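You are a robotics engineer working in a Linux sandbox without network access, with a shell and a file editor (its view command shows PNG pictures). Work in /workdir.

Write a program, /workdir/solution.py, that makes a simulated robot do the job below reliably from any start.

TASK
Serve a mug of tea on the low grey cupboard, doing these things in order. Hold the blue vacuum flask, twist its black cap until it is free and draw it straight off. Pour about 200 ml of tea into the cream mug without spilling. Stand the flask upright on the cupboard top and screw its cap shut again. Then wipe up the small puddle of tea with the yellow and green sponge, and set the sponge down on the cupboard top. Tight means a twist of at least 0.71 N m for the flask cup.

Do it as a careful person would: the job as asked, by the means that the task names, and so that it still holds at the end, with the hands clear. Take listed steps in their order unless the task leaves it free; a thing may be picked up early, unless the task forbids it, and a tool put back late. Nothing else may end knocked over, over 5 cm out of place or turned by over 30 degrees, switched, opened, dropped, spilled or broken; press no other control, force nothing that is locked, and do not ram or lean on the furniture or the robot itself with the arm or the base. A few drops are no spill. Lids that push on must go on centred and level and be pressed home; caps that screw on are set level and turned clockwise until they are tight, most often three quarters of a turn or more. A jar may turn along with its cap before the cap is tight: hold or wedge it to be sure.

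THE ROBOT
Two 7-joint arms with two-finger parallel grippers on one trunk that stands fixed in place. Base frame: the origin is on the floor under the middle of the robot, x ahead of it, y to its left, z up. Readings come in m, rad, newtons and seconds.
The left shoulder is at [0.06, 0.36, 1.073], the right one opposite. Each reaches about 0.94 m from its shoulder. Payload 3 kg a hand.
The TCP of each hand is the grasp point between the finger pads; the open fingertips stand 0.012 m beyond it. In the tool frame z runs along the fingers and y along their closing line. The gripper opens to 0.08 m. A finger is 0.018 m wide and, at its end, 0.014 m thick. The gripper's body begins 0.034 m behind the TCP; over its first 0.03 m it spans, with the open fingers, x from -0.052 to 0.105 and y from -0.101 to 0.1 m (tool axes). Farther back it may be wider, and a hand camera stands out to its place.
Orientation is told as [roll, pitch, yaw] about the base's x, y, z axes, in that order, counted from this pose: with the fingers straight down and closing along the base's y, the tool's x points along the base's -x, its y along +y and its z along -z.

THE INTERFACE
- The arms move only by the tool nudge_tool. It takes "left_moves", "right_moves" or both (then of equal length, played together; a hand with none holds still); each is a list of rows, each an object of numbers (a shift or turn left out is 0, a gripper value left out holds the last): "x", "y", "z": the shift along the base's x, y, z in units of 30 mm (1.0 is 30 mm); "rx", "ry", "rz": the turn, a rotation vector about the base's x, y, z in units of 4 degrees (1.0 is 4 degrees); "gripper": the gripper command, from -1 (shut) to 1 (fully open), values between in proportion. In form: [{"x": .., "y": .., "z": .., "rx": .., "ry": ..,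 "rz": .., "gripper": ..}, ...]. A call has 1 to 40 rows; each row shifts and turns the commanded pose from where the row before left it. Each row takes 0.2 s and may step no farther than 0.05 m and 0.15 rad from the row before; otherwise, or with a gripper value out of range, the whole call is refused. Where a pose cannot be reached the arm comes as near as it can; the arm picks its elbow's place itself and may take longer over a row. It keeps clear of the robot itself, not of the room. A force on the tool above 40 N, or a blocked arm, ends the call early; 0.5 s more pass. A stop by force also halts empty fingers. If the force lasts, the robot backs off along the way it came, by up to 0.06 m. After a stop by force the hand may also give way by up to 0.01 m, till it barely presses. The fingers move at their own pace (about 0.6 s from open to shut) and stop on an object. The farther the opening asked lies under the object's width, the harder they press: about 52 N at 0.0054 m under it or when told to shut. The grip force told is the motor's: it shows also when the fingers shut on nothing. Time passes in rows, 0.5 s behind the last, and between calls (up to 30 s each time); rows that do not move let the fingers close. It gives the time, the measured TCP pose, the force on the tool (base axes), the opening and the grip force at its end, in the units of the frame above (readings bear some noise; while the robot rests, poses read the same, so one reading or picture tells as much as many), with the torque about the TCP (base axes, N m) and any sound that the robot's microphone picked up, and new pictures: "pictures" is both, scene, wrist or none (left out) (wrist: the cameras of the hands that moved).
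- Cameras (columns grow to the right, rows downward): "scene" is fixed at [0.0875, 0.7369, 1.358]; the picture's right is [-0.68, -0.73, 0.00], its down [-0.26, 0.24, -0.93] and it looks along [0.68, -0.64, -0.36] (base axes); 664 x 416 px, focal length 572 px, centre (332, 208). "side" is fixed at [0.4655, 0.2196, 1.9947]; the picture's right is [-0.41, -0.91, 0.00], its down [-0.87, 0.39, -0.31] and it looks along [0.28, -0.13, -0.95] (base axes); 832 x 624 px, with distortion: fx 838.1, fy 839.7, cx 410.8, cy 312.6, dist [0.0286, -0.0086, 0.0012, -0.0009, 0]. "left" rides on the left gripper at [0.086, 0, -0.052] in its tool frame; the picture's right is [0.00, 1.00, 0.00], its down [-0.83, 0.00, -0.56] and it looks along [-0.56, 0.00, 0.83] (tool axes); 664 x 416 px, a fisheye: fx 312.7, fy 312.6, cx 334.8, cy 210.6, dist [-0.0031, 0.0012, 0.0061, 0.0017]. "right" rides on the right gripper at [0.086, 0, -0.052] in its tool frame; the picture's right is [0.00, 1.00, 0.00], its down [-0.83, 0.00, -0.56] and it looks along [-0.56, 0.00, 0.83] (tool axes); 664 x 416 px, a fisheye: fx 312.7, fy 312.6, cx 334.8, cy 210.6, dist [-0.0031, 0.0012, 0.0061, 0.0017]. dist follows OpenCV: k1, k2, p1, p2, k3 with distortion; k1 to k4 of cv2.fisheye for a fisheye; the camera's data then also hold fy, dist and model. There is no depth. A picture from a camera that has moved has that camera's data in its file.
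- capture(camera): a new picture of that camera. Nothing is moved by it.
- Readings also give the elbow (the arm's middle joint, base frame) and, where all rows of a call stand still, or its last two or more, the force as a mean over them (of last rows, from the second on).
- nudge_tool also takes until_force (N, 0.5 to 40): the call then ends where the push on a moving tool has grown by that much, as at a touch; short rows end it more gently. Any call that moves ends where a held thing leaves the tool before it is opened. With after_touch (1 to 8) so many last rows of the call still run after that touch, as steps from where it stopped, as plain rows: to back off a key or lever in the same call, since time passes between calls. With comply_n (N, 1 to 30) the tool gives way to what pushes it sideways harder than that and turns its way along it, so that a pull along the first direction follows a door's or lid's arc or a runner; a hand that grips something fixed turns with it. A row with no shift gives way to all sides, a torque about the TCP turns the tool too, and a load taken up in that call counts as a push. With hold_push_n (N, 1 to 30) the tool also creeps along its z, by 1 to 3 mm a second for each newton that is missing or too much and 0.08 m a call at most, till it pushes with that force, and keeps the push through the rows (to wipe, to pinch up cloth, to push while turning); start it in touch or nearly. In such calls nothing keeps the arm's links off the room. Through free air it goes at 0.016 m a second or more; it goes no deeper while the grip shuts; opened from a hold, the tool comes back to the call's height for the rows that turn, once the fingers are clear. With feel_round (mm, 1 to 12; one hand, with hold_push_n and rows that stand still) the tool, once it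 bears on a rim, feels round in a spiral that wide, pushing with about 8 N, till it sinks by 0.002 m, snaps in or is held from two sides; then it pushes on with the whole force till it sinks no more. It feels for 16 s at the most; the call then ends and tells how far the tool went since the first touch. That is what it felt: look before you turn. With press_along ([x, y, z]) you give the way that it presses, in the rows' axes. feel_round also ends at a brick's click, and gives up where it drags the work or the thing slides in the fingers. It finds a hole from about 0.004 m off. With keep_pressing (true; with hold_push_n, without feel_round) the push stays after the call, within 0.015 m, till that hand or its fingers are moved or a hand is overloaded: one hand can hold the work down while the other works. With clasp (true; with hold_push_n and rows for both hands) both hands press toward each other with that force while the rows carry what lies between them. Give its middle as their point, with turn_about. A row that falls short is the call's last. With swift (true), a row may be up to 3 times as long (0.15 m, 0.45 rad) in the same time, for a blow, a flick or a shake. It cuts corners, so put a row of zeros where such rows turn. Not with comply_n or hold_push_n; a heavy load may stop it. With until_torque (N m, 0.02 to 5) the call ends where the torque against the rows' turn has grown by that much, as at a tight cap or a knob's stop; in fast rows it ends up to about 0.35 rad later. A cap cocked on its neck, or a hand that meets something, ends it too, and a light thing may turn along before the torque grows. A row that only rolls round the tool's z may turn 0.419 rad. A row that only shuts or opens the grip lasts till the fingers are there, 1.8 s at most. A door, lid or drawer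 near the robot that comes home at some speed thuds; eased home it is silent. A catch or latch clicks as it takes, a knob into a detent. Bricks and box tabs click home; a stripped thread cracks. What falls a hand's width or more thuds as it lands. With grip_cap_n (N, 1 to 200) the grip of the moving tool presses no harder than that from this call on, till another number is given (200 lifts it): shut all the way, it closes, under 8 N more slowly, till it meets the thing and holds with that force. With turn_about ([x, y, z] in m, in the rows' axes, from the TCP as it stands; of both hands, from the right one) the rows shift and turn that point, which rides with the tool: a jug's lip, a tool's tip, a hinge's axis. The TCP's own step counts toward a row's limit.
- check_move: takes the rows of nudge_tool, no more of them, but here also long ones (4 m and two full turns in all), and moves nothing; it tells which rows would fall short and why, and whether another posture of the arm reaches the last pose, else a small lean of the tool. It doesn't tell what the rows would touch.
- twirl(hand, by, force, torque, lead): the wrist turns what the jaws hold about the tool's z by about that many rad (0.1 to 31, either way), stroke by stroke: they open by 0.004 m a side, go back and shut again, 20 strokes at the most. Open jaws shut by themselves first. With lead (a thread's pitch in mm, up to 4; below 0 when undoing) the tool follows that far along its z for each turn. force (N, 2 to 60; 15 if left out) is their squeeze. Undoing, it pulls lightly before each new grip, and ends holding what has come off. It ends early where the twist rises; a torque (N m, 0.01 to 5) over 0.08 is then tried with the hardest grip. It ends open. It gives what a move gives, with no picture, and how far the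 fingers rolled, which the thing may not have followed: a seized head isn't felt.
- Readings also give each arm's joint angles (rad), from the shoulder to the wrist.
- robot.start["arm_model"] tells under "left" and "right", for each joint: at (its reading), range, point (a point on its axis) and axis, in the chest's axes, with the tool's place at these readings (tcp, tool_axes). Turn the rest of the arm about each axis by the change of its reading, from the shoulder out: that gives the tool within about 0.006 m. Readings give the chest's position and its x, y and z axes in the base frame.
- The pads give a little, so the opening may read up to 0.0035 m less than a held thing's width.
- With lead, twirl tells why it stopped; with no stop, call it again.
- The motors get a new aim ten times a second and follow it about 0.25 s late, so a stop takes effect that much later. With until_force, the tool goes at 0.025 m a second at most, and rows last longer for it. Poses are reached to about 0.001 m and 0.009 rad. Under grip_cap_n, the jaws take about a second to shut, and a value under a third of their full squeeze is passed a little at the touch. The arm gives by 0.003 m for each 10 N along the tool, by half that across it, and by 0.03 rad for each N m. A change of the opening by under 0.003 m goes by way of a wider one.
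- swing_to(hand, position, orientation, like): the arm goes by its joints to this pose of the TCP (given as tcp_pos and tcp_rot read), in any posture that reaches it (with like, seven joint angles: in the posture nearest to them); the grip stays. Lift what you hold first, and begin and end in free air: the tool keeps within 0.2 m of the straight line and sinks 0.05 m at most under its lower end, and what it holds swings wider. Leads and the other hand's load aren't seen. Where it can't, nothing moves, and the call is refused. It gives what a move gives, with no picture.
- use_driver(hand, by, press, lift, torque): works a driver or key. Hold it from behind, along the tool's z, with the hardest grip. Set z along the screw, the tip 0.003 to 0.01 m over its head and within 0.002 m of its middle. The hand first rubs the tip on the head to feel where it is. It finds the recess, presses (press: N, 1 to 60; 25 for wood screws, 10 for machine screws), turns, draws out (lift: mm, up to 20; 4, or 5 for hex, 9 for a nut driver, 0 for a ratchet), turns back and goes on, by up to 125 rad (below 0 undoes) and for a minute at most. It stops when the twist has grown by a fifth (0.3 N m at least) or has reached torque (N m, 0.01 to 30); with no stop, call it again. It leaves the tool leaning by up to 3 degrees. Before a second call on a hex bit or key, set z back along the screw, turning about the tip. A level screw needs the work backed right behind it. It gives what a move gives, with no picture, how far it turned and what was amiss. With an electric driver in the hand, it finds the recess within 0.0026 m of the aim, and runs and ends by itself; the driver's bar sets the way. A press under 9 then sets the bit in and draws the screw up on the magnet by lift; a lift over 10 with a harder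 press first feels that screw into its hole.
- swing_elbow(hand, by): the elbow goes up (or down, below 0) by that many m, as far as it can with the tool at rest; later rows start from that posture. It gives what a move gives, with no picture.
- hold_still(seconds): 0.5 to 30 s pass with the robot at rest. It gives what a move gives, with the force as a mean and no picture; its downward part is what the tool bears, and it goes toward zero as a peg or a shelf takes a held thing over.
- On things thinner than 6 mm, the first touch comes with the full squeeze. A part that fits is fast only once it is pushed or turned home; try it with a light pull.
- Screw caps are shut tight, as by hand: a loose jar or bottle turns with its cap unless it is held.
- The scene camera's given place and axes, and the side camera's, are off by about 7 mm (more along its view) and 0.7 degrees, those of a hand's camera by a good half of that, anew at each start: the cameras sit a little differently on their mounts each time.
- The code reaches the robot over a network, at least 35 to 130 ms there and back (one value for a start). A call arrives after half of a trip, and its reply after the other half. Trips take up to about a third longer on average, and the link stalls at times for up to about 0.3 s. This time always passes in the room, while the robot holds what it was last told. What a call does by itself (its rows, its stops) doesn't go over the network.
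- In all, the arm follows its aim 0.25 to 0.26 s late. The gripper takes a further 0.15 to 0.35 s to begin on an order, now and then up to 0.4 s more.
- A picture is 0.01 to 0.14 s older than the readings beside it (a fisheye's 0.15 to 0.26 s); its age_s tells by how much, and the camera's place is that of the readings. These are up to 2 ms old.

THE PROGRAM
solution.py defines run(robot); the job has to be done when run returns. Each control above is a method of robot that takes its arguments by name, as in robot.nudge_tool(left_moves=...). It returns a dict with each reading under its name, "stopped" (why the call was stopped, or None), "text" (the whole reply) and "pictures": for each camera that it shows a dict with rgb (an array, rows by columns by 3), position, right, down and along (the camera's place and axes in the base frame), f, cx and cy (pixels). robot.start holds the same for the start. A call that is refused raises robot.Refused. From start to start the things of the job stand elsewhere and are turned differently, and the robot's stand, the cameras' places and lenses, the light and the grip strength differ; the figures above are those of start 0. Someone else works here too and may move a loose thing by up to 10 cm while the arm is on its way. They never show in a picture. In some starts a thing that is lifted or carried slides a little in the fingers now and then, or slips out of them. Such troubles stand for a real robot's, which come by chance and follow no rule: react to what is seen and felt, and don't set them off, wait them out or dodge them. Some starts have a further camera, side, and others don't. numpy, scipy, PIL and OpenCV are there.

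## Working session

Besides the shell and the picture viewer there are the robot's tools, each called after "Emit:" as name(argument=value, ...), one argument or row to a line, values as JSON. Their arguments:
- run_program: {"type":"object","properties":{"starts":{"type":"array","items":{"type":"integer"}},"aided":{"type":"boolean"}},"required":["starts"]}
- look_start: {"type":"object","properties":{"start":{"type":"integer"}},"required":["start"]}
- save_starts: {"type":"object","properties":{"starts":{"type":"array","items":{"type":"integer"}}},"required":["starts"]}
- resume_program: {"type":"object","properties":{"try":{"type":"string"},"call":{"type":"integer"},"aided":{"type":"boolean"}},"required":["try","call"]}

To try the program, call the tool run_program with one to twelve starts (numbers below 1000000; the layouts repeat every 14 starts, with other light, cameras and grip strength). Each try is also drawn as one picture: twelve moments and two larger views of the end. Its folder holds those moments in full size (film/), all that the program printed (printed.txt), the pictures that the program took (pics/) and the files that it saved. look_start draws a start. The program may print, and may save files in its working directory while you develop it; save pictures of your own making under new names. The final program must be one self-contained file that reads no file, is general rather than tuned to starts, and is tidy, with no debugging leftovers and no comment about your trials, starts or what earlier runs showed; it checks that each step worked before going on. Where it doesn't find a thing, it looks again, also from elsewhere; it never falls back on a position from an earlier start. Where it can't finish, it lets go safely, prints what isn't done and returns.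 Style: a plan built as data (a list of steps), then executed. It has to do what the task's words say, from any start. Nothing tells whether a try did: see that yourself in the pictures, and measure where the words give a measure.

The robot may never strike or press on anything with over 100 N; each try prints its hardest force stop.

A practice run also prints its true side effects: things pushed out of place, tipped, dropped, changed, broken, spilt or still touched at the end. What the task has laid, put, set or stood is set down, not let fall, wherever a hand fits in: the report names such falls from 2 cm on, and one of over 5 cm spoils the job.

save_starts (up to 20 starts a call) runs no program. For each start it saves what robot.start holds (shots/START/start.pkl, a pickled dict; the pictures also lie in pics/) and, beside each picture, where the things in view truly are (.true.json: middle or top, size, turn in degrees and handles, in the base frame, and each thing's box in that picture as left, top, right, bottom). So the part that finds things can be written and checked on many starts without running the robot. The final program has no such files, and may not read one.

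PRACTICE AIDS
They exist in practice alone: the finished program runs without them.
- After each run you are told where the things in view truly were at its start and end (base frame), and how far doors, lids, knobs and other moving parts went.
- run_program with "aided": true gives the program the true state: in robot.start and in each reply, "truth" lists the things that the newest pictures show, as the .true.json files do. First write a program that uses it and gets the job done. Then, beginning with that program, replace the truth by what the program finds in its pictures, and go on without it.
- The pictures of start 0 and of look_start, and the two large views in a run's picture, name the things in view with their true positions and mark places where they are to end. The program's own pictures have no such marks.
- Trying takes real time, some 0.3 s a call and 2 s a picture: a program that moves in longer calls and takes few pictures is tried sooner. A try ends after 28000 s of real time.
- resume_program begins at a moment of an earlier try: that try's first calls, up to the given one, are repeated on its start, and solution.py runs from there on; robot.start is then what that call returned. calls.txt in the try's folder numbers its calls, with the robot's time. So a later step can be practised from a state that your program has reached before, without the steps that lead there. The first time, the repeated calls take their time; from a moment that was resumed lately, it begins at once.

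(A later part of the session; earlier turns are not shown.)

```bash
cd /workdir; ls; ls runs | tail -20; wc -l src/*; cat dev/build.sh; cat src/a_geom.py
```

```text
__pycache__
dev
m_scene.png
m_side.png
pics
runs
shots
solution.py
src
start0
summ.py
z.png
z2.png
011_start0
012_start8
013_start109
013_start123
013_start137
013_start151
013_start165
013_start179
013_start25
013_start39
013_start53
013_start67
013_start81
013_start95
014_start0
014_start1
014_start137
014_start151
014_start5
014_start8
  307 src/a_geom.py
  377 src/b_plan.py
  327 src/c_vision.py
  125 src/d_body.py
  463 src/e_job.py
   75 src/f_run.py
 1674 total
#!/bin/sh
cd /workdir; cat src/[a-f]_*.py "$@" > solution.py && python -m py_compile solution.py && wc -l solution.py
"""Serve a mug of tea: open the flask, pour, shut the flask again, wipe up the puddle.

One hand holds the flask from the side and pours; the other works the cap from above and
watches the pour. Things are found in the hand cameras, moves are planned on a model of the
arms, and the tea is weighed at the wrist. The job itself is the list PLAN at the end.
"""
import warnings
from collections import Counter
from dataclasses import dataclass, field, replace
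from itertools import cycle
from typing import Callable

import cv2
import numpy as np
from scipy import ndimage
from scipy.spatial.transform import Rotation

# Sizes of the things, in m; heights count from the surface they stand on.
FLASK_R, NECK_R, CAP_R = 0.0375, 0.028, 0.0365
FOOT_TOP, SHOULDER, MOUTH, CAP_RIM, CAP_TOP = 0.012, 0.195, 0.253, 0.199, 0.265
MUG_R, MUG_H, HANDLE_REACH = 0.039, 0.095, 0.077
SPONGE_SIZE = np.array([0.09, 0.06, 0.032])
TOP_SIZE = np.array([0.40, 0.80])

# Where the hands take hold.
FLASK_GRIP, CAP_GRIP, SPONGE_GRIP = 0.165, 0.243, 0.021
PALM_GAP = 0.003    # the flask's axis lies this far beyond the TCP when it touches the palm
CAP_LIFT = 0.078    # draws the cap clear of the neck
BACK_OFF = 0.065    # an open hand is clear of a thing this far behind its grasp
HELD_FOOT = np.array([FLASK_GRIP, 0.0, PALM_GAP])  # the foot of the held flask, in tool axes

UP = np.array([0.0, 0.0, 1.0])
FINGERS_DOWN = np.diag([-1.0, 1.0, -1.0])
HANDS = ("right", "left")
OTHER = {"right": "left", "left": "right"}


# ---------------------------------------------------------------- geometry

def norm(v):
    return np.linalg.norm(v, axis=-1)


def unit(v):
    v = np.asarray(v, float)
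    return v / np.maximum(norm(v), 1e-12)[..., None]


def wrap(angle, period=2 * np.pi):
    return (angle + period / 2) % period - period / 2


def heading(azimuth):
    """The level unit vector(s) of this azimuth."""
    return np.stack([np.cos(azimuth), np.sin(azimuth), np.zeros(np.shape(azimuth))], -1)


def azimuth_of(v):
    return np.arctan2(v[..., 1], v[..., 0])


def turn(rotvec):
    rotvec = np.asarray(rotvec, float)
    return Rotation.from_rotvec(rotvec.reshape(-1, 3)).as_matrix().reshape(rotvec.shape + (3,))


def turn_between(start, end):
    """The rotation vector(s) that take the axes start to the axes end."""
    step = end @ np.swapaxes(start, -1, -2)
    return Rotation.from_matrix(step.reshape(-1, 3, 3)).as_rotvec().reshape(step.shape[:-1])


def apply(axes, v):
    return (axes @ np.asarray(v, float)[..., None])[..., 0]


def side_axes(azimuth, roll=0.0):
    """A level hand that points along azimuth with its camera underneath, then rolled."""
    z = heading(azimuth)
    x = np.broadcast_to(-UP, z.shape)
    return turn(z * np.asarray(roll)[..., None]) @ np.stack([x, np.cross(z, x), z], -1)


def top_axes(azimuth, lean=0.0):
    """A hand from above whose camera looks along azimuth and whose fingers lean that way."""
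    yaw = turn(np.multiply.outer(azimuth, UP))
    return yaw @ turn(np.multiply.outer(lean, [0.0, -1.0, 0.0])) @ FINGERS_DOWN


def grid(*values):
    """Every combination of the values, as one flat array for each."""
    return [g.ravel() for g in np.meshgrid(*values, indexing="ij")]


def ring(radius, count):
    return radius * heading(np.arange(count) * 2 * np.pi / count)


# ---------------------------------------------------------------- the robot's body
# Bodies are sets of balls, each a row of x, y, z and radius.

def hand_balls(opening):
    balls = [(0, y, -0.054, 0.021) for y in np.linspace(-0.081, 0.081, 7)]
    balls += [(0, y, -0.083, 0.029) for y in np.linspace(-0.075, 0.075, 5)]
    balls += [(0.089, 0, -0.057, 0.023), (0.055, 0, -0.08, 0.014), (-0.036, 0, -0.063, 0.025)]
    balls += [(0, 0, -0.13, 0.046), (0, 0, -0.17, 0.048), (0, 0, -0.207, 0.05), (0, 0, -0.24, 0.05)]
    for side in (-1, 1):
        finger = side * opening / 2
        balls += [(0, finger + side * 0.007, 0.003, 0.01), (0, finger + side * 0.013, -0.013, 0.012),
                  (0, finger + side * 0.016, -0.028, 0.012), (0, side * 0.06, -0.125, 0.03),
                  (0.01, side * 0.093, -0.043, 0.009), (-0.01, side * 0.093, -0.043, 0.009)]
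    return np.array(balls)


def placed(balls, pos, axes):
    """Balls given in a frame, at one or many poses of that frame."""
    centres = balls[:, :3] @ np.swapaxes(axes, -1, -2) + np.asarray(pos)[..., None, :]
    radii = np.broadcast_to(balls[:, 3:], centres.shape[:-1] + (1,))
    return np.concatenate([centres, radii], -1)


def gap_between(balls, others):
    """For each set of balls, its distance to the one set others (at most 0.1 m)."""
    flat, others = balls.reshape(-1, 4), others.reshape(-1, 4)
    beyond = np.maximum(flat[:, :3].min(0) - others[:, :3], others[:, :3] - flat[:, :3].max(0))
    gap = np.full(len(flat), 0.1)
    for other in others[beyond.max(1) < 0.22]:
        offset = flat[:, :3] - other[:3]
        gap = np.minimum(gap, np.sqrt(np.einsum("ij,ij->i", offset, offset)) - flat[:, 3] - other[3])
    return gap.reshape(balls.shape[:-1]).min(-1)


def flask_balls():
    """The flask in the hand, less its foot, which may rest on the cupboard."""
    balls = [(-z, 0, 0, FLASK_R) for z in np.linspace(0.052, 0.16, 5)] + [(-z, 0, 0, NECK_R) for z in (0.2, 0.225)]
    for z, radius in ((0.024, FLASK_R), (SHOULDER - 0.008, FLASK_R), (MOUTH - 0.008, NECK_R)):
        balls += [(-z, x, y, 0.009) for x, y, _ in ring(radius - 0.008, 8)]
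    return placed(np.array(balls), HELD_FOOT, np.eye(3))


def holding(foot, azimuth):
    """The pose of a hand that points along azimuth and holds the flask upright on this foot."""
    axes = side_axes(azimuth)
    return foot - apply(axes, HELD_FOOT), axes


OPEN_HAND = hand_balls(0.08)
FLASK_HAND = np.vstack([hand_balls(0.074), flask_balls()])
CAP_HAND = np.vstack([hand_balls(0.074), [(0, 0, 0.015, 0.048)]])
SPONGE_HAND = np.vstack([hand_balls(0.05), [(x, 0, -0.008, 0.02) for x in (-0.035, 0.035)]])


class Arm:
    """Kinematics of one arm, for whole batches of postures at once."""

    SEEDS = np.array([(j1, 0.6, 0.2 - j1, 1.7, j5, 1.1, j7) for j1 in (-0.4, 0.2, 0.9)
                      for j5 in (-2.0, 0.0, 2.0) for j7 in (-2.3, 0.7)])
    HOME = np.array([0.0, -0.35, 0.0, 1.9, 0.0, 1.59, 0.0])
    LINK_RADII = np.array([0.056, 0.058, 0.045, 0.05, 0.06, 0.06, 0.065, 0.065, 0.065, 0.065, 0.07])

    def __init__(self, model, chest):
        self.rest = np.array(model["at"])
        self.low, self.high = np.array(model["range"]).T
        self.points = np.array(model["point"]) + chest
        self.directions = unit(model["axis"])
        self.tcp = np.array(model["tcp"]) + chest
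        self.tool = Rotation.from_matrix(np.array(model["tool_axes"]).T).as_matrix()
        self.shoulder = self.points[0]
        self.skews = [np.cross(np.eye(3), d) for d in self.directions]

    def frames(self, q):
        """The TCP, the tool's axes, and a point and a direction for each joint."""
        change = np.asarray(q) - self.rest
        rot, shift, points, directions = np.eye(3), np.zeros(change.shape[:-1] + (3,)), [], []
        for i, skew in enumerate(self.skews):
            angle = change[..., i, None, None]
            points.append(rot @ self.points[i] + shift)
            rot = rot @ (np.eye(3) + np.sin(angle) * skew + (1 - np.cos(angle)) * (skew @ skew))
            directions.append(rot @ self.directions[i])
            shift = points[-1] - rot @ self.points[i]
        return rot @ self.tcp + shift, rot @ self.tool, np.stack(points, -2), np.stack(directions, -2)

    def solve(self, q, pos, axes, steps):
        """The postures near q that reach these poses, and whether they do."""
        low, high = self.low + 0.08, self.high - 0.08
        low[3] = 0.58
        for step in range(steps + 1):
            now, now_axes, points, directions = self.frames(q)
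            spin = np.cross(now_axes, axes, axisa=-2, axisb=-2).sum(-2)
            cosine = ((now_axes * axes).sum((-1, -2)) - 1) / 2
            angle = np.arctan2(norm(spin) / 2, cosine)
            error = np.concatenate([pos - now, 0.3 * angle[..., None] * unit(spin)], -1)
            if step == steps:
                return q, norm(error) < 0.0015
            jac = np.concatenate([np.cross(directions, now[..., None, :] - points), 0.3 * directions], -1)
            gram = np.swapaxes(jac, -1, -2) @ jac + 1e-4 * np.eye(6)
            change = (jac @ np.linalg.solve(gram, error[..., None]))[..., 0]
            change *= np.minimum(1, 0.4 / (np.abs(change).max(-1, keepdims=True) + 1e-9))
            q = np.clip(q + change, low, high)

    def postures(self, pos, axes):
        """Elbow-up postures for a batch of poses: for each, its pose's index and its joints."""
        index, seed = grid(np.arange(len(pos)), np.arange(len(self.SEEDS)))
        q, reached = self.solve(self.SEEDS[seed], pos[index], axes[index], 30)
        good = reached & (self.frames(q)[2][:, 3, 2] > self.shoulder[2] - 0.03) & (np.abs(q[:, 0]) < 1.5)
        index, q = index[good], q[good]
        _, first = np.unique(np.c_[index, np.round(q / 0.5)], axis=0, return_index=True)
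        return index[first], q[first]

    def trace(self, q, pos, axes):
        """Follow paths (step, path, ...) from the postures q: the joints, and which paths work."""
        q, joints, good = np.broadcast_to(q, pos.shape[1:-1] + (7,)), [], True
        for step_pos, step_axes in zip(pos, axes):
            new, reached = self.solve(q, step_pos, step_axes, 3)
            good = good & reached & (np.abs(new - q).max(-1) < 0.6)
            joints.append(new)
            q = new
        return np.array(joints), good

    def strain(self, q):
        """A cost that grows near the joints' limits and near full stretch."""
        margin = np.minimum(q - self.low, self.high - q)
        margin[..., 3] = np.minimum(q[..., 3] - 0.45, margin[..., 3])
        return np.exp(-margin / 0.25).sum(-1) + 0.05 * q[..., 2] ** 2

    def balls(self, q, hand):
        pos, axes, points, directions = self.frames(q)
        shoulder, upper, elbow, wrist = (points[..., i, :] for i in (0, 2, 3, 4))
        back = directions[..., 4, :]
        back = back * np.sign((back * (elbow - wrist)).sum(-1, keepdims=True))
        bulge, hinge = directions[..., 5, :], directions[..., 3, :]
        links = np.stack([wrist, wrist + 0.072 * bulge, wrist + 0.085 * bulge + 0.08 * back,
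                          wrist + 0.05 * bulge + 0.16 * back, wrist + 0.23 * back, wrist + 0.31 * back,
                          elbow + 0.055 * hinge, elbow - 0.055 * hinge, 0.7 * upper + 0.3 * shoulder,
                          0.4 * upper + 0.6 * shoulder, shoulder], -2)
        radii = np.broadcast_to(self.LINK_RADII[:, None], links.shape[:-1] + (1,))
        return np.concatenate([placed(hand, pos, axes), np.concatenate([links, radii], -1)], -2)


# ---------------------------------------------------------------- the room

@dataclass
class Scene:
    """Where things are. Points lie on the cupboard top; a thing that is not in the way is None."""
    top: np.ndarray = None
    top_yaw: float = 0.0
    flask: np.ndarray = None
    mug: np.ndarray = None
    handle: float = 0.0
    sponge: np.ndarray = None
    sponge_yaw: float = 0.0
    puddle: np.ndarray = None

    def raised(self, by):
        """The same scene with the top so much higher."""
        names = ("top", "flask", "mug", "sponge", "puddle")
        return replace(self, **{name: getattr(self, name) + by * UP for name in names})

    def below(self, point):
        return np.r_[point[:2], self.top[2]]

    def on_top(self, points):
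        """The points in the cupboard top's own axes, x toward the wall."""
        return (points - self.top) @ turn(self.top_yaw * UP)

    def inside(self, points):
        """How far the points lie inside the edges of the top."""
        return (TOP_SIZE / 2 - np.abs(self.on_top(points)[..., :2])).min(-1)

    def spots(self, step, margin=0.0):
        """A grid of points over the top."""
        x, y = np.meshgrid(*(np.arange(margin - half, half - margin, step) for half in TOP_SIZE / 2), indexing="ij")
        return self.top + np.stack([x, y, 0 * x], -1) @ turn(-self.top_yaw * UP)

    def posts(self):
        """The things as upright cylinders: foot, radius, height."""
        posts = [(self.mug, MUG_R, MUG_H)]
        posts += [(self.mug + r * heading(self.handle), 0.01, MUG_H - 0.008) for r in (0.052, HANDLE_REACH - 0.009)]
        if self.flask is not None:
            posts.append((self.flask, FLASK_R, CAP_TOP))
        if self.sponge is not None:
            posts.append((self.sponge, 0.054, 0.045))
        return posts

    def room(self, feet):
        """How far from the other things the flask would stand on these feet."""
        gaps = [norm((feet - foot)[..., :2]) - radius for foot, radius, _ in replace(self, flask=None).posts()]
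        return np.min(gaps, 0) - FLASK_R

    def clearance(self, balls, top=True):
        """For each set of balls, its distance to the things, the wall and (if asked) the cupboard."""
        if self.top is None:
            return np.ones(balls.shape[:-2])

        def solid(sideways, above):
            outside = np.hypot(np.maximum(sideways, 0), np.maximum(above, 0))
            return outside + np.minimum(np.maximum(sideways, above), 0)

        local = self.on_top(balls[..., :3])
        distance = TOP_SIZE[0] / 2 - local[..., 0]
        if top:
            edge = np.maximum(-local[..., 0] - TOP_SIZE[0] / 2 - 0.025, np.abs(local[..., 1]) - TOP_SIZE[1] / 2)
            distance = np.minimum(distance, solid(edge, local[..., 2]))
        for foot, radius, height in self.posts():
            sideways = np.hypot(balls[..., 0] - foot[0], balls[..., 1] - foot[1]) - radius
            distance = np.minimum(distance, solid(sideways, local[..., 2] - height))
        return (distance - balls[..., 3]).min(-1)
```

```bash
cd /workdir; cat src/b_plan.py
```

```text
# ---------------------------------------------------------------- planning
# Each planner lays out many candidate paths, follows them all on the arm's model and keeps the cheapest.

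AZIMUTHS = np.radians(np.arange(-165, 181, 15.0))
TILTS = np.radians(np.r_[0:80:8.0, 80:101:4.0])
DRY_TILT = np.radians(48)  # no tea runs yet; the lip is over the mug from here on
LOW_CARRY, HIGH_CARRY = 0.018, MUG_H + 0.025
MIN_GAP = 0.007


@dataclass
class Path:
    """Tool poses with the joints expected at each."""
    pos: np.ndarray
    axes: np.ndarray
    joints: np.ndarray
    cost: float

    def __getitem__(self, part):
        return Path(self.pos[part], self.axes[part], self.joints[part], self.cost)


def rate(arm, scene, hand, q, pos, axes, extra=0.0, top=True):
    """Follow the candidate paths; return the feasible ones as (index, Path), cheapest first."""
    axes = np.broadcast_to(axes, pos.shape + (3,))
    joints, good = arm.trace(q, pos, axes)
    index = np.flatnonzero(good)
    if not len(index):
        return []
    gap = scene.clearance(arm.balls(joints[:, index], hand), top).min(0)
    cost = arm.strain(joints[:, index]).max(0) + 3 * np.exp(-np.maximum(gap, 0) / 0.008)
    cost = cost + np.broadcast_to(extra, good.shape)[index]
    return [(index[k], Path(pos[:, index[k]], axes[:, index[k]], joints[:, index[k]], cost[k]))
            for k in np.argsort(cost) if gap[k] > MIN_GAP]


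def best_of_each(options, keys):
    """Of the options that share a key, only the first."""
    seen = {}
    for index, path in options:
        seen.setdefault(keys[index], path)
    return list(seen.items())


def flask_grasps(arm, scene):
    """Side grasps as (azimuth, path); the path leads from the grasp straight back."""
    pos, axes = holding(scene.flask, AZIMUTHS)
    index, q = arm.postures(pos, axes)
    back = np.linspace(0, BACK_OFF, 4)[:, None, None] * heading(AZIMUTHS[index])
    options = rate(arm, replace(scene, flask=None), OPEN_HAND, q, pos[index] - back, axes[index])
    return best_of_each(options, AZIMUTHS[index])


def cap_grasps(arm, scene, foot):
    """Grasps of the cap from above; each path leads from the grasp straight up."""
    azimuth = azimuth_of(foot - arm.shoulder)
    pos = foot + np.multiply.outer(CAP_GRIP + np.linspace(0, CAP_LIFT, 4), UP)
    axes = top_axes(azimuth)
    _, q = arm.postures(pos[:1], axes[None])
    q = q[np.abs(q[:, 4]) < 1.0]
    paths = np.broadcast_to(pos[:, None], (len(pos), len(q), 3))
    return [path for _, path in rate(arm, replace(scene, flask=None), OPEN_HAND, q, paths, axes)]


def carries(arm, scene, q, start, start_azimuth, end, end_azimuth, extra=0.0):
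    """Ways to carry the flask upright from foot to foot, for a batch of such jobs: (job, path)."""
    count = max(np.size(start_azimuth), np.size(end_azimuth))
    job, way = grid(np.arange(count), np.arange(4))
    lift = np.array([LOW_CARRY, LOW_CARRY, LOW_CARRY, HIGH_CARRY])[way]
    bulge = np.array([0.0, 0.11, -0.11, 0.0])[way]
    start, end = (np.broadcast_to(p, (count, 3))[job] for p in (start, end))
    first, last = (np.broadcast_to(a, count)[job] for a in (start_azimuth, end_azimuth))
    along = np.r_[0, 0, 0, np.linspace(0, 1, 13), 1, 1, 1][:, None]
    raised = np.r_[0, 0.33, 0.67, np.ones(13), 0.67, 0.33, 0][:, None]
    feet = start + along[..., None] * (end - start)
    feet += (bulge * np.sin(np.pi * along))[..., None] * unit(np.cross(UP, end - start))
    feet[..., 2] += raised * (scene.top[2] + lift - feet[..., 2])
    overhang = np.maximum(0, FLASK_R - scene.inside(feet).min(0))
    extra = np.broadcast_to(extra, count)[job] + np.array([0, 0.15, 0.15, 0.7])[way] + 6 * overhang
    pos, axes = holding(feet, first + along * wrap(last - first))
    q = np.broadcast_to(q, (count, 7))[job]
    options = rate(arm, replace(scene, flask=None), FLASK_HAND, q, pos, axes, extra)
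    return best_of_each(options, job)


def tilt_poses(scene, azimuth, side):
    """Poses that tip the flask through TILTS with its lip as low over the mug as is safe."""
    axes = side_axes(np.full(len(TILTS), azimuth), side * TILTS)
    lip = HELD_FOOT - [MOUTH, side * NECK_R, 0]
    toward = side * np.cross(heading(azimuth), UP)
    short = np.interp(TILTS, [0, DRY_TILT], [0.075, 0.008])
    pos = scene.mug - np.outer(short, toward) - apply(axes, lip)
    heights = np.arange(MUG_H + 0.015, MOUTH + HIGH_CARRY + 0.01, 0.005)
    trial = pos[:, None] + np.outer(heights, UP)
    gap = replace(scene, flask=None).clearance(placed(FLASK_HAND, trial, axes[:, None]))
    foot = trial[..., 2] + apply(axes, HELD_FOOT)[:, 2:] - FLASK_R * np.sin(TILTS)[:, None]
    blocked = (gap < 0.012) | (foot < scene.top[2] + LOW_CARRY)
    height = np.where(blocked, heights + 0.005, heights[0]).max(1)
    height = np.maximum(height, np.r_[height[0], height[:-1] - 0.045])
    height = np.maximum.accumulate(height[::-1])[::-1]
    return pos + np.outer(height, UP), axes, np.interp(np.radians(80), TILTS, height) - MUG_H


@dataclass
class Pour:
    """A way to pour: the hand's azimuth, the side it rolls to, its poses at TILTS and the carry to them."""
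    azimuth: float
    side: int
    tilt: Path
    carry: Path = None

    def poses(self, start, end):
        """The hand's poses from one tilt to another."""
        angles = np.linspace(start, end, 2 + int(abs(end - start) / 0.07))
        pos = np.stack([np.interp(angles, TILTS, part) for part in self.tilt.pos.T], 1)
        return pos, side_axes(np.full(len(angles), self.azimuth), self.side * angles)


def tilts(arm, scene):
    """The ways in which this arm can tip the flask over the mug, cheapest first."""
    radial = azimuth_of(scene.mug - arm.shoulder)
    azimuth, side = grid(AZIMUTHS[np.abs(wrap(AZIMUTHS - radial)) < 1.9], [-1, 1])
    pos, axes, drop = (np.array(a) for a in zip(*(tilt_poses(scene, *way) for way in zip(azimuth, side))))
    index, q = arm.postures(pos[:, 0], axes[:, 0])
    options = rate(arm, replace(scene, flask=None), FLASK_HAND, q, pos[index].swapaxes(0, 1),
                   axes[index].swapaxes(0, 1), 20 * drop[index])
    return [(Pour(azimuth[i], side[i], path), 20 * drop[i]) for i, path in best_of_each(options, index)]


def plan_pour(arm, scene, q, ways):
    """The cheapest carry and tilt from the posture q, or None."""
    if not ways:
        return None
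    pos, axes = arm.frames(q)[:2]
    ends = np.array([way.tilt.pos[0] + way.tilt.axes[0] @ HELD_FOOT for way, _ in ways])
    options = carries(arm, scene, q, pos + axes @ HELD_FOOT, azimuth_of(axes[:, 2]),
                      ends, np.array([way.azimuth for way, _ in ways]))
    if not options:
        return None
    paths = [ways[job][0].tilt for job, _ in options]
    tipped = rate(arm, replace(scene, flask=None), FLASK_HAND, np.array([c.joints[-1] for _, c in options]),
                  np.stack([p.pos for p in paths], 1), np.stack([p.axes for p in paths], 1),
                  np.array([carry.cost + ways[job][1] for job, carry in options]))
    if not tipped:
        return None
    job, carry = options[tipped[0][0]]
    return replace(ways[job][0], tilt=tipped[0][1], carry=carry)


def work_spots(scene, arms, holder):
    """Places for the flask where the other hand can reach its cap, as (cost, foot), cheapest first."""
    x, y = grid(np.arange(-0.15, 0.151, 0.025), np.arange(-0.35, 0.351, 0.025))
    spots = np.vstack([scene.flask, scene.top + np.c_[x, y, 0 * x] @ turn(-scene.top_yaw * UP)])
    room = scene.room(spots)
    wet = norm(spots - scene.puddle.mean(0))
    stretch = norm((spots - arms[OTHER[holder]].shoulder)[:, :2])
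    moved = norm(spots - scene.flask)
    cost = (2 * moved + 0.3 * (moved > 0) + 25 * np.maximum(0, 0.19 - wet) + 15 * np.maximum(0, 0.06 - room)
            + 15 * np.maximum(0, 0.16 - norm(spots - scene.sponge)) + 10 * np.maximum(0, stretch - 0.72))
    good = (stretch < 0.755) & (wet > 0.125) & ((room > 0.025) | (moved == 0))
    return [(cost[i], spots[i]) for i in np.argsort(cost) if good[i]]


@dataclass
class Station:
    """Which hand holds the flask, how it takes it and where it stands it to be opened."""
    holder: str
    grasp: Path
    spot: np.ndarray
    azimuth: float
    cost: float


def station_at(scene, arms, holder, spot, grasps, ways):
    arm, capper = arms[holder], arms[OTHER[holder]]
    cap = cap_grasps(capper, scene, spot)
    if not cap:
        return None
    twirling = np.vstack([capper.balls(cap[0].joints[0], OPEN_HAND)[-15:],
                          [(*(spot + p + 0.305 * UP), 0.03) for p in ring(0.085, 12)]])
    if np.array_equal(spot, scene.flask):
        options = [(grasp, azimuth, grasp.joints[0], grasp.cost) for azimuth, grasp in grasps]
    else:
        radial = azimuth_of(spot - arm.shoulder)
        which, last = grid(np.arange(len(grasps)), AZIMUTHS[np.abs(wrap(AZIMUTHS - radial)) < 1.5])
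        first = np.array([grasps[i][0] for i in which])
        near = np.abs(wrap(last - first)) < 1.1
        which, first, last = which[near], first[near], last[near]
        paths = carries(arm, scene, np.array([grasps[i][1].joints[0] for i in which]), scene.flask, first,
                        spot, last, np.array([grasps[i][1].cost for i in which]))
        options = [(grasps[which[job]][1], last[job], path.joints[-1], path.cost) for job, path in paths]
    tried = 0
    for grasp, azimuth, q, cost in options:
        pos, axes = holding(spot, azimuth)
        leave = pos - np.linspace(0, BACK_OFF, 4)[:, None, None] * heading(azimuth)
        if gap_between(arm.balls(q, OPEN_HAND), twirling) < 0.02 or not rate(
                arm, replace(scene, flask=None), OPEN_HAND, q, leave, axes):
            continue
        pour = plan_pour(arm, scene, q, ways)
        if pour:
            return Station(holder, grasp, spot, azimuth, cost + pour.tilt.cost)
        tried += 1
        if tried == 2:
            break
    return None


def plan_station(scene, arms):
    """The cheapest way to hold the flask, open it and pour, or None."""
    found = []
    for holder in HANDS:
        grasps = flask_grasps(arms[holder], scene)[:5]
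        ways = grasps and tilts(arms[holder], scene)[:8]
        if not ways:
            continue
        tried, successes = [], 0
        for cost, spot in work_spots(scene, arms, holder):
            if any(norm(spot - other) < 0.045 for other in tried):
                continue
            tried.append(spot)
            station = station_at(scene, arms, holder, spot, grasps, ways)
            if station:
                wiping = plan_sponge(replace(scene, flask=spot), arms)
                found.append(replace(station, cost=station.cost + cost + (wiping[0] if wiping else 20)))
                successes += wiping is not None
            if successes == 2 or len(tried) == 14:
                break
    return min(found, key=lambda station: station.cost, default=None)


def plan_stand(scene, arms, station, q):
    """The carry from the posture q to the station, or else to a free place near it; None if there is none."""
    arm, wish = arms[station.holder], scene.below(station.spot)
    pos, axes = arm.frames(q)[:2]
    spots = np.array([wish] + [spot for _, spot in work_spots(replace(scene, flask=wish), arms, station.holder)[:20]])
    options = carries(arm, scene, q, pos + axes @ HELD_FOOT, azimuth_of(axes[:, 2]), spots,
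                      np.full(len(spots), station.azimuth), 50 * norm(spots - wish))
    return options[0][1] if options else None


def sponge_grasps(arm, scene):
    """Grasps across the sponge, leaning where it lies far off; each path leads from the grasp back."""
    facing, skew, lean, shift = grid([0, np.pi], np.radians([-15, 0, 15]), np.radians(np.arange(-48, 25, 12)),
                                     [-0.015, 0, 0.015])
    outward = np.cos(scene.sponge_yaw + facing - azimuth_of(scene.sponge - arm.shoulder))
    useful = (lean * outward >= 0) & (shift * outward <= 0) & ((lean != 0) | (skew == 0))
    facing, skew, lean, shift = (a[useful] for a in (facing, skew, lean, shift))
    pos = scene.sponge + SPONGE_GRIP * UP + shift[:, None] * heading(scene.sponge_yaw + facing)
    axes = top_axes(scene.sponge_yaw + facing + skew, lean)
    index, q = arm.postures(pos, axes)
    back = np.linspace(0, 0.085, 4)[:, None, None] * unit(axes[index][..., 2] - 0.6 * UP)
    extra = (np.abs(lean) + 2 * np.abs(skew) + 25 * np.abs(shift))[index]
    raised = replace(scene, sponge=None)
    options = rate(arm, raised, OPEN_HAND, q, pos[index] - back, axes[index], extra, top=False)
    options = [(i, path) for i, path in options if raised.clearance(arm.balls(path.joints[0], OPEN_HAND)) > 0.003]
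    return [path for _, path in best_of_each(options, index)]


def wipe_strokes(puddle, yaw):
    """Points for the sponge's middle: lanes across the whole puddle, each there and back."""
    along, across = heading(yaw), heading(yaw + np.pi / 2)
    middle = puddle.mean(0)
    u, v = (puddle - middle) @ along, (puddle - middle) @ across
    spare = max(0.004, (np.ptp(u) + 0.03 - SPONGE_SIZE[0]) / 2)
    length = max(0.03, np.ptp(v) / 2 + 0.004)
    middle = middle + (u.max() + u.min()) / 2 * along + (v.max() + v.min()) / 2 * across
    corners = [(lane * spare, end * length) for lane in (-1, 0, 1) for end in (-1, 1, -1)]
    return np.array([middle + a * along + b * across for a, b in corners])


def plan_wipe(arm, scene, q, pos, axes):
    """Take the sponge from the grasp (pos, axes) to the puddle and over it: (carry, strokes), or None."""
    offset, now = pos - scene.sponge, arm.frames(q)[0]
    spin, way = grid(np.radians(np.arange(-120, 121, 15.0)), np.arange(4))
    strokes = np.stack([wipe_strokes(scene.puddle, scene.sponge_yaw + s) for s in spin], 1)
    strokes = strokes + apply(turn(np.outer(spin, UP)), offset)
    along = np.r_[0, 0, np.linspace(0, 1, 13), 1, 1][:, None]
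    raised = np.r_[0, 0.5, np.ones(13), 0.5, 0][:, None]
    carry = now + along[..., None] * (strokes[0] - now)
    bulge = np.array([0.0, 0.1, -0.1, 0.0])[way] * np.sin(np.pi * along)
    carry += bulge[..., None] * unit(np.cross(UP, strokes[0] - now))
    carry[..., 2] += raised * (pos[2] + np.array([0.018, 0.018, 0.018, 0.11])[way] - carry[..., 2])
    spun = np.vstack([along * spin, np.broadcast_to(spin, strokes.shape[:2])])
    extra = 0.15 * np.abs(spin) + np.array([0, 0.15, 0.15, 0.5])[way]
    options = rate(arm, replace(scene, sponge=None), SPONGE_HAND, q, np.vstack([carry, strokes]),
                   turn(spun[..., None] * UP) @ axes, extra, top=False)
    for _, path in options:
        if scene.clearance(arm.balls(path.joints, SPONGE_HAND)[:, -11:]).min() > 0.01:
            return path[:len(carry)], path[len(carry) - 1:]
    return None


def plan_sponge(scene, arms):
    """The cost, the hand and the grasp with which the puddle is best wiped, or None."""
    grasps = sorted(((path, hand) for hand in HANDS for path in sponge_grasps(arms[hand], scene)[:4]),
                    key=lambda option: option[0].cost)
    found = []
    for grasp, hand in grasps:
        wipe = plan_wipe(arms[hand], scene, grasp.joints[0], grasp.pos[0], grasp.axes[0])
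        if wipe:
            found.append((grasp.cost + wipe[0].cost, hand, grasp))
        if len(found) == 2:
            break
    return min(found, key=lambda option: option[0], default=None)


CAMERA_AT = np.array([0.086, 0.0, -0.052])


def viewpoints(arm, scene, hand, q_now, target, others, slope):
    """Postures, best first and far apart, from which the hand's camera has a free view of the target.

    slope is the wished angle of the view below the level. An empty hand may also turn its camera
    to the far side, which lets it look straight down on distant things.
    """
    side, down, distance, turned = grid(np.radians([-70, -35, 0, 35, 70]), [0.6, 0.85, 1.1, 1.35],
                                        [0.26, 0.34, 0.44, 0.58, 0.75], [0, 1] if hand is OPEN_HAND else [0])
    azimuth = azimuth_of(target - arm.shoulder) + side
    eye = target - distance[:, None] * (np.cos(down)[:, None] * heading(azimuth) - np.outer(np.sin(down), UP))
    axes = top_axes(azimuth + np.pi * turned, np.where(turned, down - np.pi / 2 - 0.55, np.pi / 2 - down - 0.26))
    seeds = np.tile([0.0, 0.1, 0.0, 1.7, 0.0, 1.2, 0.0], (len(eye), 1))
    seeds[:, 6] = 2.2 * turned * np.sign(side)
    q, good = arm.solve(seeds, eye - axes @ CAMERA_AT, axes, 25)
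    balls = arm.balls(q, hand)
    good &= (scene.clearance(balls) > 0.04) & (gap_between(balls, others) > 0.05)
    good &= arm.frames(q)[2][:, 3, 2] > arm.shoulder[2]
    blockers = others
    if scene.flask is not None and norm((target - scene.flask)[:2]) > FLASK_R:
        blockers = np.vstack([others, [(*(scene.flask + z * UP), FLASK_R) for z in np.linspace(0.03, 0.24, 6)]])
    share = np.linspace(0.2, 1, 17)[:, None]
    sight = np.concatenate([target + share * (eye - target)[:, None], np.tile(0.06 * (1 - share), (len(eye), 1, 1))], -1)
    cost = (5 * distance + 2.5 * np.abs(down - slope) + arm.strain(q) + 0.1 * np.abs(q - q_now).sum(1)
            + np.clip(-100 * gap_between(sight, blockers), 0, 4))
    chosen = []
    for i in np.argsort(cost):
        if good[i] and all(norm(eye[i] - eye[k]) > 0.14 for k in chosen):
            chosen.append(i)
    return q[chosen]


def route(arm, scene, hand, start, goal, others):
    """Postures to pass through, moving the joints evenly, from start to goal; None if there is no way."""
    def gap(q):
        balls = arm.balls(q, hand)
        return np.minimum(scene.clearance(balls), gap_between(balls, others) - 0.01)

    start_gap, goal_gap = gap(start), gap(goal)

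    def free(a, b):
        q = a + np.linspace(0, 1, 30)[:, None, None] * (b - a)
        need = np.minimum(start_gap + 0.03 * norm(q - start), goal_gap + 0.03 * norm(q - goal)) - 0.003
        return (gap(q) >= np.minimum(need, 0.03)).all(0)

    if free(start[None], goal[None])[0]:
        return [goal]
    nodes = [start, goal, arm.HOME]
    for q in (start, goal):
        pos, axes = arm.frames(q)[:2]
        inward = unit((arm.shoulder - pos) * [1, 1, 0])
        up, back, near = (a[1:, None] for a in grid([0, 0.1, 0.24], [0, 0.08], [0, 0.14]))
        away, reached = arm.solve(np.tile(q, (len(up), 1)), pos + up * UP - back * axes[:, 2] + near * inward, axes, 12)
        nodes += [*away[reached], np.r_[arm.HOME[:4], q[4:]]]
    nodes = np.array(nodes)
    i, j = np.triu_indices(len(nodes), 1)
    length = np.full((len(nodes), len(nodes)), np.inf)
    length[i, j] = length[j, i] = np.where(free(nodes[i], nodes[j]), 0.3 + norm(nodes[i] - nodes[j]), np.inf)
    to_goal = np.where(np.arange(len(nodes)) == 1, 0.0, np.inf)
    for _ in range(5):
        to_goal = np.minimum(to_goal, (length + to_goal).min(1))
    if np.isinf(to_goal[0]):
        return None
    way = [0]
    while way[-1] != 1:
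        way.append(np.argmin(length[way[-1]] + to_goal))
    return list(nodes[way[1:]])
```

```bash
cd /workdir; cat src/d_body.py; cat src/f_run.py; cat dev/log.py
```

```text
# ---------------------------------------------------------------- the robot

class Failed(Exception):
    """A step did not work."""


class Body:
    """The robot's controls, in poses, metres and newtons."""

    def __init__(self, robot):
        self.robot, self.now = robot, robot.start
        chest = np.array(self.now["chest position"])
        self.arms = {hand: Arm(self.now["arm_model"][hand], chest) for hand in HANDS}
        self.load = {hand: OPEN_HAND for hand in HANDS}
        self.lenses = {hand: Lens() for hand in HANDS}

    def call(self, control, **arguments):
        """Work a control; tells why the robot stopped, if it did."""
        self.now = getattr(self.robot, control)(**arguments)
        return self.now["stopped"]

    def nudge(self, hand, rows, **options):
        return self.call("nudge_tool", **{hand + "_moves": rows}, **options)

    def pose(self, hand):
        axes = Rotation.from_euler("xyz", self.now[hand + "_tcp_rot"]).as_matrix() @ FINGERS_DOWN
        return np.array(self.now[hand + "_tcp_pos"]), axes

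    def joints(self, hand):
        return np.array(self.now[hand + "_joint angles"])

    def opening(self, hand):
        return self.now[hand + "_grip_width"]

    def twist(self, hand):
        return self.now[hand + "_torque"][2]

    def balls(self, hand):
        return self.arms[hand].balls(self.joints(hand), self.load[hand])

    def force(self, hand, seconds=0.5):
        """The mean force on the resting hand."""
        self.call("hold_still", seconds=seconds)
        return np.array(self.now[hand + "_mean force"])

    def weigh(self, hand, seconds=1.0):
        return -self.force(hand, seconds)[2]

    def look(self, hand):
        self.call("hold_still", seconds=0.5)
        view = View(self.robot.capture(camera=hand)["pictures"][hand], self.lenses[hand])
        if not view.lens.known and self.opening(hand) > 0.079:
            calibrate(view, *self.pose(hand))
        return view

    def shut(self, hand, force=200):
        self.nudge(hand, [{"gripper": -1}], grip_cap_n=force)
        self.call("hold_still", seconds=0.5)

    def open(self, hand):
        if self.opening(hand) < 0.079:
            self.nudge(hand, [{"gripper": 1}], grip_cap_n=200)
            self.call("hold_still", seconds=0.5)
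        self.load[hand] = OPEN_HAND

    def follow(self, hand, pos, axes, step=0.02, swivel=0.07, start=None, **options):
        """Go through the poses, from the pose start if given; tells why the robot stopped, if it did."""
        pos = np.reshape(pos, (-1, 3))
        (last, last_axes), rows = start or self.pose(hand), []
        for goal, goal_axes in zip(pos, np.broadcast_to(axes, (len(pos), 3, 3))):
            shift, spin = goal - last, turn_between(last_axes, goal_axes)
            count = int(np.ceil(max(norm(shift) / step, norm(spin) / swivel, 1e-3)))
            row = np.r_[shift / 0.03, np.degrees(spin) / 4] / count
            rows += [dict(zip(("x", "y", "z", "rx", "ry", "rz"), row.tolist()))] * count
            last, last_axes = goal, goal_axes
        for first in range(0, len(rows), 40):
            stopped = self.nudge(hand, rows[first:first + 40], **options)
            if stopped:
                return stopped
        return None

    def move(self, hand, pos, axes, **options):
        """Like follow, where nothing should be met."""
        stopped = self.follow(hand, pos, axes, **options)
        if stopped or norm(self.pose(hand)[0] - np.reshape(pos, (-1, 3))[-1]) > 0.008:
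            raise Failed(f"the {hand} hand did not get there ({stopped or 'it fell short'})")

    def shift(self, hand, by=(0, 0, 0), spin=0.0, **options):
        """Shift the hand and turn it about the vertical; tells why the robot stopped, if it did."""
        pos, axes = self.pose(hand)
        share = np.linspace(0, 1, 2 + int(abs(spin)))[1:, None]
        return self.follow(hand, pos + share * by, turn(share * spin * UP) @ axes, **options)

    def way(self, hand, goal, scene, stride=0.9):
        """Postures, a stride apart, that lead through free air to the posture goal; None if none do."""
        last, postures = self.joints(hand), []
        nodes = route(self.arms[hand], scene, self.load[hand], last, goal, self.balls(OTHER[hand]))
        for node in nodes or ():
            length = np.abs((node - last) * [1, 1.5, 1, 1.5, 0.8, 1, 0.5]).max()
            if length > 0.02:
                postures += list(np.linspace(last, node, 2 + int(length / stride))[1:])
            last = node
        return postures if nodes else None

    def swing(self, hand, q):
        pos, axes = self.arms[hand].frames(q)[:2]
        with warnings.catch_warnings():
            warnings.simplefilter("ignore")  # a level hand has many equal sets of angles
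            angles = Rotation.from_matrix(axes @ FINGERS_DOWN).as_euler("xyz")
        try:
            stopped = self.call("swing_to", hand=hand, position=pos.tolist(), orientation=angles.tolist(),
                                like=q.tolist())
        except self.robot.Refused:
            stopped = self.follow(hand, *self.arms[hand].frames(np.linspace(self.joints(hand), q, 12)[1:])[:2])
        if stopped:
            raise Failed(f"the {hand} arm was stopped ({stopped})")

    def go(self, hand, goal, scene):
        """Bring the arm to the posture goal; tells whether there was a way."""
        way = self.way(hand, goal, scene)
        for q in way or ():
            self.swing(hand, q)
        return way is not None


# ---------------------------------------------------------------- the plan

@dataclass
class Step:
    what: str
    action: Callable
    check: Callable = None  # tells whether the action worked; most actions also check as they go
    back: int = 0           # after a failure, the plan is taken up so many steps earlier
    when: Callable = None   # tells whether the step is called for at all


PLAN = [
    Step("find the things", Job.survey),
    Step("look at the mug", Job.study_mug),
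    Step("hold the flask", Job.take_flask, Job.flask_is_held),
    Step("stand the flask where both hands reach it", Job.stand_flask, Job.flask_stands),
    Step("twist the cap free", Job.unscrew_cap, Job.cap_is_free),
    Step("draw the cap off", Job.draw_cap_off, Job.cap_is_held, back=1),
    Step("bring the flask to the mug", Job.bring_flask_to_mug, Job.flask_is_carried),
    Step("pour the tea", Job.pour_tea, Job.mug_is_filled, back=1),
    Step("stand the flask upright", Job.stand_flask, Job.flask_stands),
    Step("set the cap on", Job.seat_cap, Job.cap_is_seated),
    Step("screw the cap shut", Job.screw_cap_shut, Job.cap_is_tight, back=1),
    Step("let go of the cap", Job.release_cap),
    Step("let go of the flask", Job.release_flask, Job.sight_flask),
    Step("look at the puddle", Job.study_puddle),
    Step("look for the sponge", Job.seek_sponge),
    Step("take the sponge", Job.take_sponge, Job.sponge_is_held, back=1),
    Step("wipe the puddle", Job.wipe, Job.sponge_is_held, back=2),
    Step("set the sponge down", Job.lay_sponge_down, Job.sight_sponge, back=3),
    Step("leave the top dry", Job.look_at_top, Job.top_is_dry, back=4),
    Step("draw the hands back", Job.clear_hands),
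]

LET_GO = [
    Step("stand the flask down", Job.stand_flask, when=Job.flask_is_lifted),
    Step("put the cap back on the neck", Job.seat_cap, Job.cap_is_seated, when=Job.cap_can_go_back),
    Step("let go of the cap", Job.release_cap, when=Job.cap_can_be_left),
    Step("let go of the flask", Job.release_flask, when=Job.flask_can_be_left),
    Step("set the sponge down", Job.release_sponge, when=Job.sponge_is_in_hand),
    Step("draw the hands back", Job.clear_hands),
]


def execute(job, plan, tries):
    """Work through the steps, giving each so many tries; returns those that were not done."""
    index, failures = 0, Counter()
    while index < len(plan):
        step = plan[index]
        try:
            if not step.when or step.when(job):
                step.action(job)
                if step.check and not step.check(job):
                    raise Failed("the check says no")
            index += 1
        except Exception as trouble:  # whatever it is, the hands must not be left in mid-air
            print(f"could not {step.what}: {trouble}")
            failures[index] += 1
            if failures[index] == tries:
                break
            index -= step.back
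    return plan[index:]


def run(robot):
    job = Job(robot)
    undone = execute(job, PLAN, tries=5)
    if undone:
        for step in LET_GO:
            execute(job, [step], tries=2)
        print("not done:", "; ".join(step.what for step in undone))
    else:
        print("done")

# ---- development harness: a log only
import time as _t, sys as _sys, pickle as _pk, traceback as _tb
np.set_printoptions(precision=3,suppress=True,linewidth=200)
TRUTH={}; LOG=open('log.txt','w'); _print=print
def _log(*a): _print(*a,file=LOG,flush=True)
def print(*a):
    _print(*a); _log('>>>',*a)
    if _sys.exc_info()[0] and not issubclass(_sys.exc_info()[0],Failed): _print(_tb.format_exc()); _log(_tb.format_exc())
def _upd(r):
    for t in r.get('truth',[]): TRUTH[t['name']]=t
def _mm(a): return str(np.round(np.asarray(a)*1000).astype(int))
def _true(n):
    if n not in TRUTH: return None
    c=np.r_[TRUTH[n]['centre'][:2],0.8]
    return c-0.019*heading(np.radians(TRUTH[n]['yaw'])) if n=='mug' else c
def _spy(name,thing):
    f=globals()[name]
    def g(*a,**k):
        r=f(*a,**k); t=_true(thing)
        _log('   ',name,r[0],'err',_mm(r[0]-t) if t is not None else '',*[f'{x:.2f}' for x in r[1:]]); return r
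    globals()[name]=g
for _n,_th in (('discover_flask','vacuum flask'),('find_flask','vacuum flask'),('refine_flask','vacuum flask'),('find_mug','mug'),('find_sponge','sponge'),('find_top','none')): _spy(_n,_th)
def _spy2(name,show):
    f=globals()[name]
    def g(*a,**k):
        t=_t.process_time(); r=f(*a,**k); _log('   ',name,show(r) if r is not None else None,f'{_t.process_time()-t:.1f}s'); return r
    globals()[name]=g
_spy2('find_handle',lambda r:f"{np.degrees(r):.0f} true {TRUTH.get('mug',{}).get('yaw')}")
_spy2('find_puddle',lambda r:f"{len(r)} {r.mean(0) if len(r) else ''}")
_spy2('find_cap_slide',lambda r:_mm(r))
_spy2('plan_station',lambda r:f"{r.holder} grasp az {np.degrees(azimuth_of(r.grasp.axes[0][:,2])):.0f} spot {r.spot} az {np.degrees(r.azimuth):.0f} cost {r.cost:.1f}")
class Spy:
    def __init__(s,robot):
        s._r=robot; s.start=robot.start; s.Refused=robot.Refused; s.n=0; s.last=robot.start; s.pics=[]; s.old={}; _upd(robot.start)
    def __getattr__(s,name):
        def f(**kw):
            s.n+=1
            try: r=getattr(s._r,name)(**kw)
            except s.Refused as e: _log(s.n,'REFUSED',name,e); raise
            _upd(r); fr=_sys._getframe(1)
            while fr and not isinstance(fr.f_locals.get('self'),Job): fr=fr.f_back
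            who=fr.f_code.co_name if fr else ''
            if name=='capture':
                s.pics.append(dict(n=s.n,who=who,cam=kw['camera'],pic={k:v for k,v in r['pictures'][kw['camera']].items() if k!='rgb'},
                    png=cv2.imencode('.png',r['pictures'][kw['camera']]['rgb'])[1],truth=dict(TRUTH),state={k:v for k,v in s.last.items() if k.startswith(('left_','right_'))}))
                return r
            s.last=r; out=f"{s.n} {r['time']:.0f}s {who[:12]} {name[:5]}"; shown=False
            for h in HANDS:
                R=Rotation.from_euler('xyz',r[h+'_tcp_rot']).as_matrix()@FINGERS_DOWN; p=np.array(r[h+'_tcp_pos'])
                if h+'_moves' in kw or kw.get('hand')==h or (name=='hold_still' and r[h+'_grip_width']<0.078 and (kw['seconds']>0.5 or 'cap' in who)):
                    shown=True
                    out+=f" {h[0]} {p} j{r[h+'_joint angles'][6]:.1f} w{r[h+'_grip_width']*1000:.1f} F{np.array(r.get(h+'_mean force',r[h+'_force']))} Tz{r[h+'_torque'][2]}"
                    if r[h+'_grip_width']<0.078 and TRUTH:
                        n='sponge' if r[h+'_grip_width']<0.06 else 'flask cup' if R[2,2]<-0.3 else 'vacuum flask'
                        if n in TRUTH: out+=f" {n[:7]}@{_mm((np.array(TRUTH[n]['centre'])-p)@R)} t{TRUTH[n].get('tilt')}"+(f" y{TRUTH[n].get('yaw')}" if n=='flask cup' else '')
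            ex=[l for l in r['text'].split('\n') if not l.startswith(('left_','right_','chest','time','truth')) and 'joints allow' not in l]
            for n in ('vacuum flask','mug','sponge'):
                if n in TRUTH:
                    c=np.array(TRUTH[n]['centre']); o=s.old.get(n,c); s.old[n]=c
                    held=any(r[h+'_grip_width']<0.078 and norm(np.array(r[h+'_tcp_pos'])-c)<0.09 for h in HANDS)
                    if norm(c-o)>0.003 and not held: out+=f' MOVED {n} {o}->{c}'; shown=True
            if shown or ex: _log(out,*[e[:70] for e in ex])
            return r
        return f
def _wrap(step):
    act=step.action
    def a(job): _log('==',step.what); act(job)
    step.action=a
for _s in PLAN+LET_GO: _wrap(_s)
_run=run
def run(robot):
    spy=Spy(robot); t0=_t.time()
    try: _run(spy)
    except Exception: _print(_tb.format_exc())
    _pk.dump(spy.pics,open('shots.pkl','wb')); _print('END calls',spy.n,'sim %.0fs real %.0fs'%(spy.last['time'],_t.time()-t0))
```

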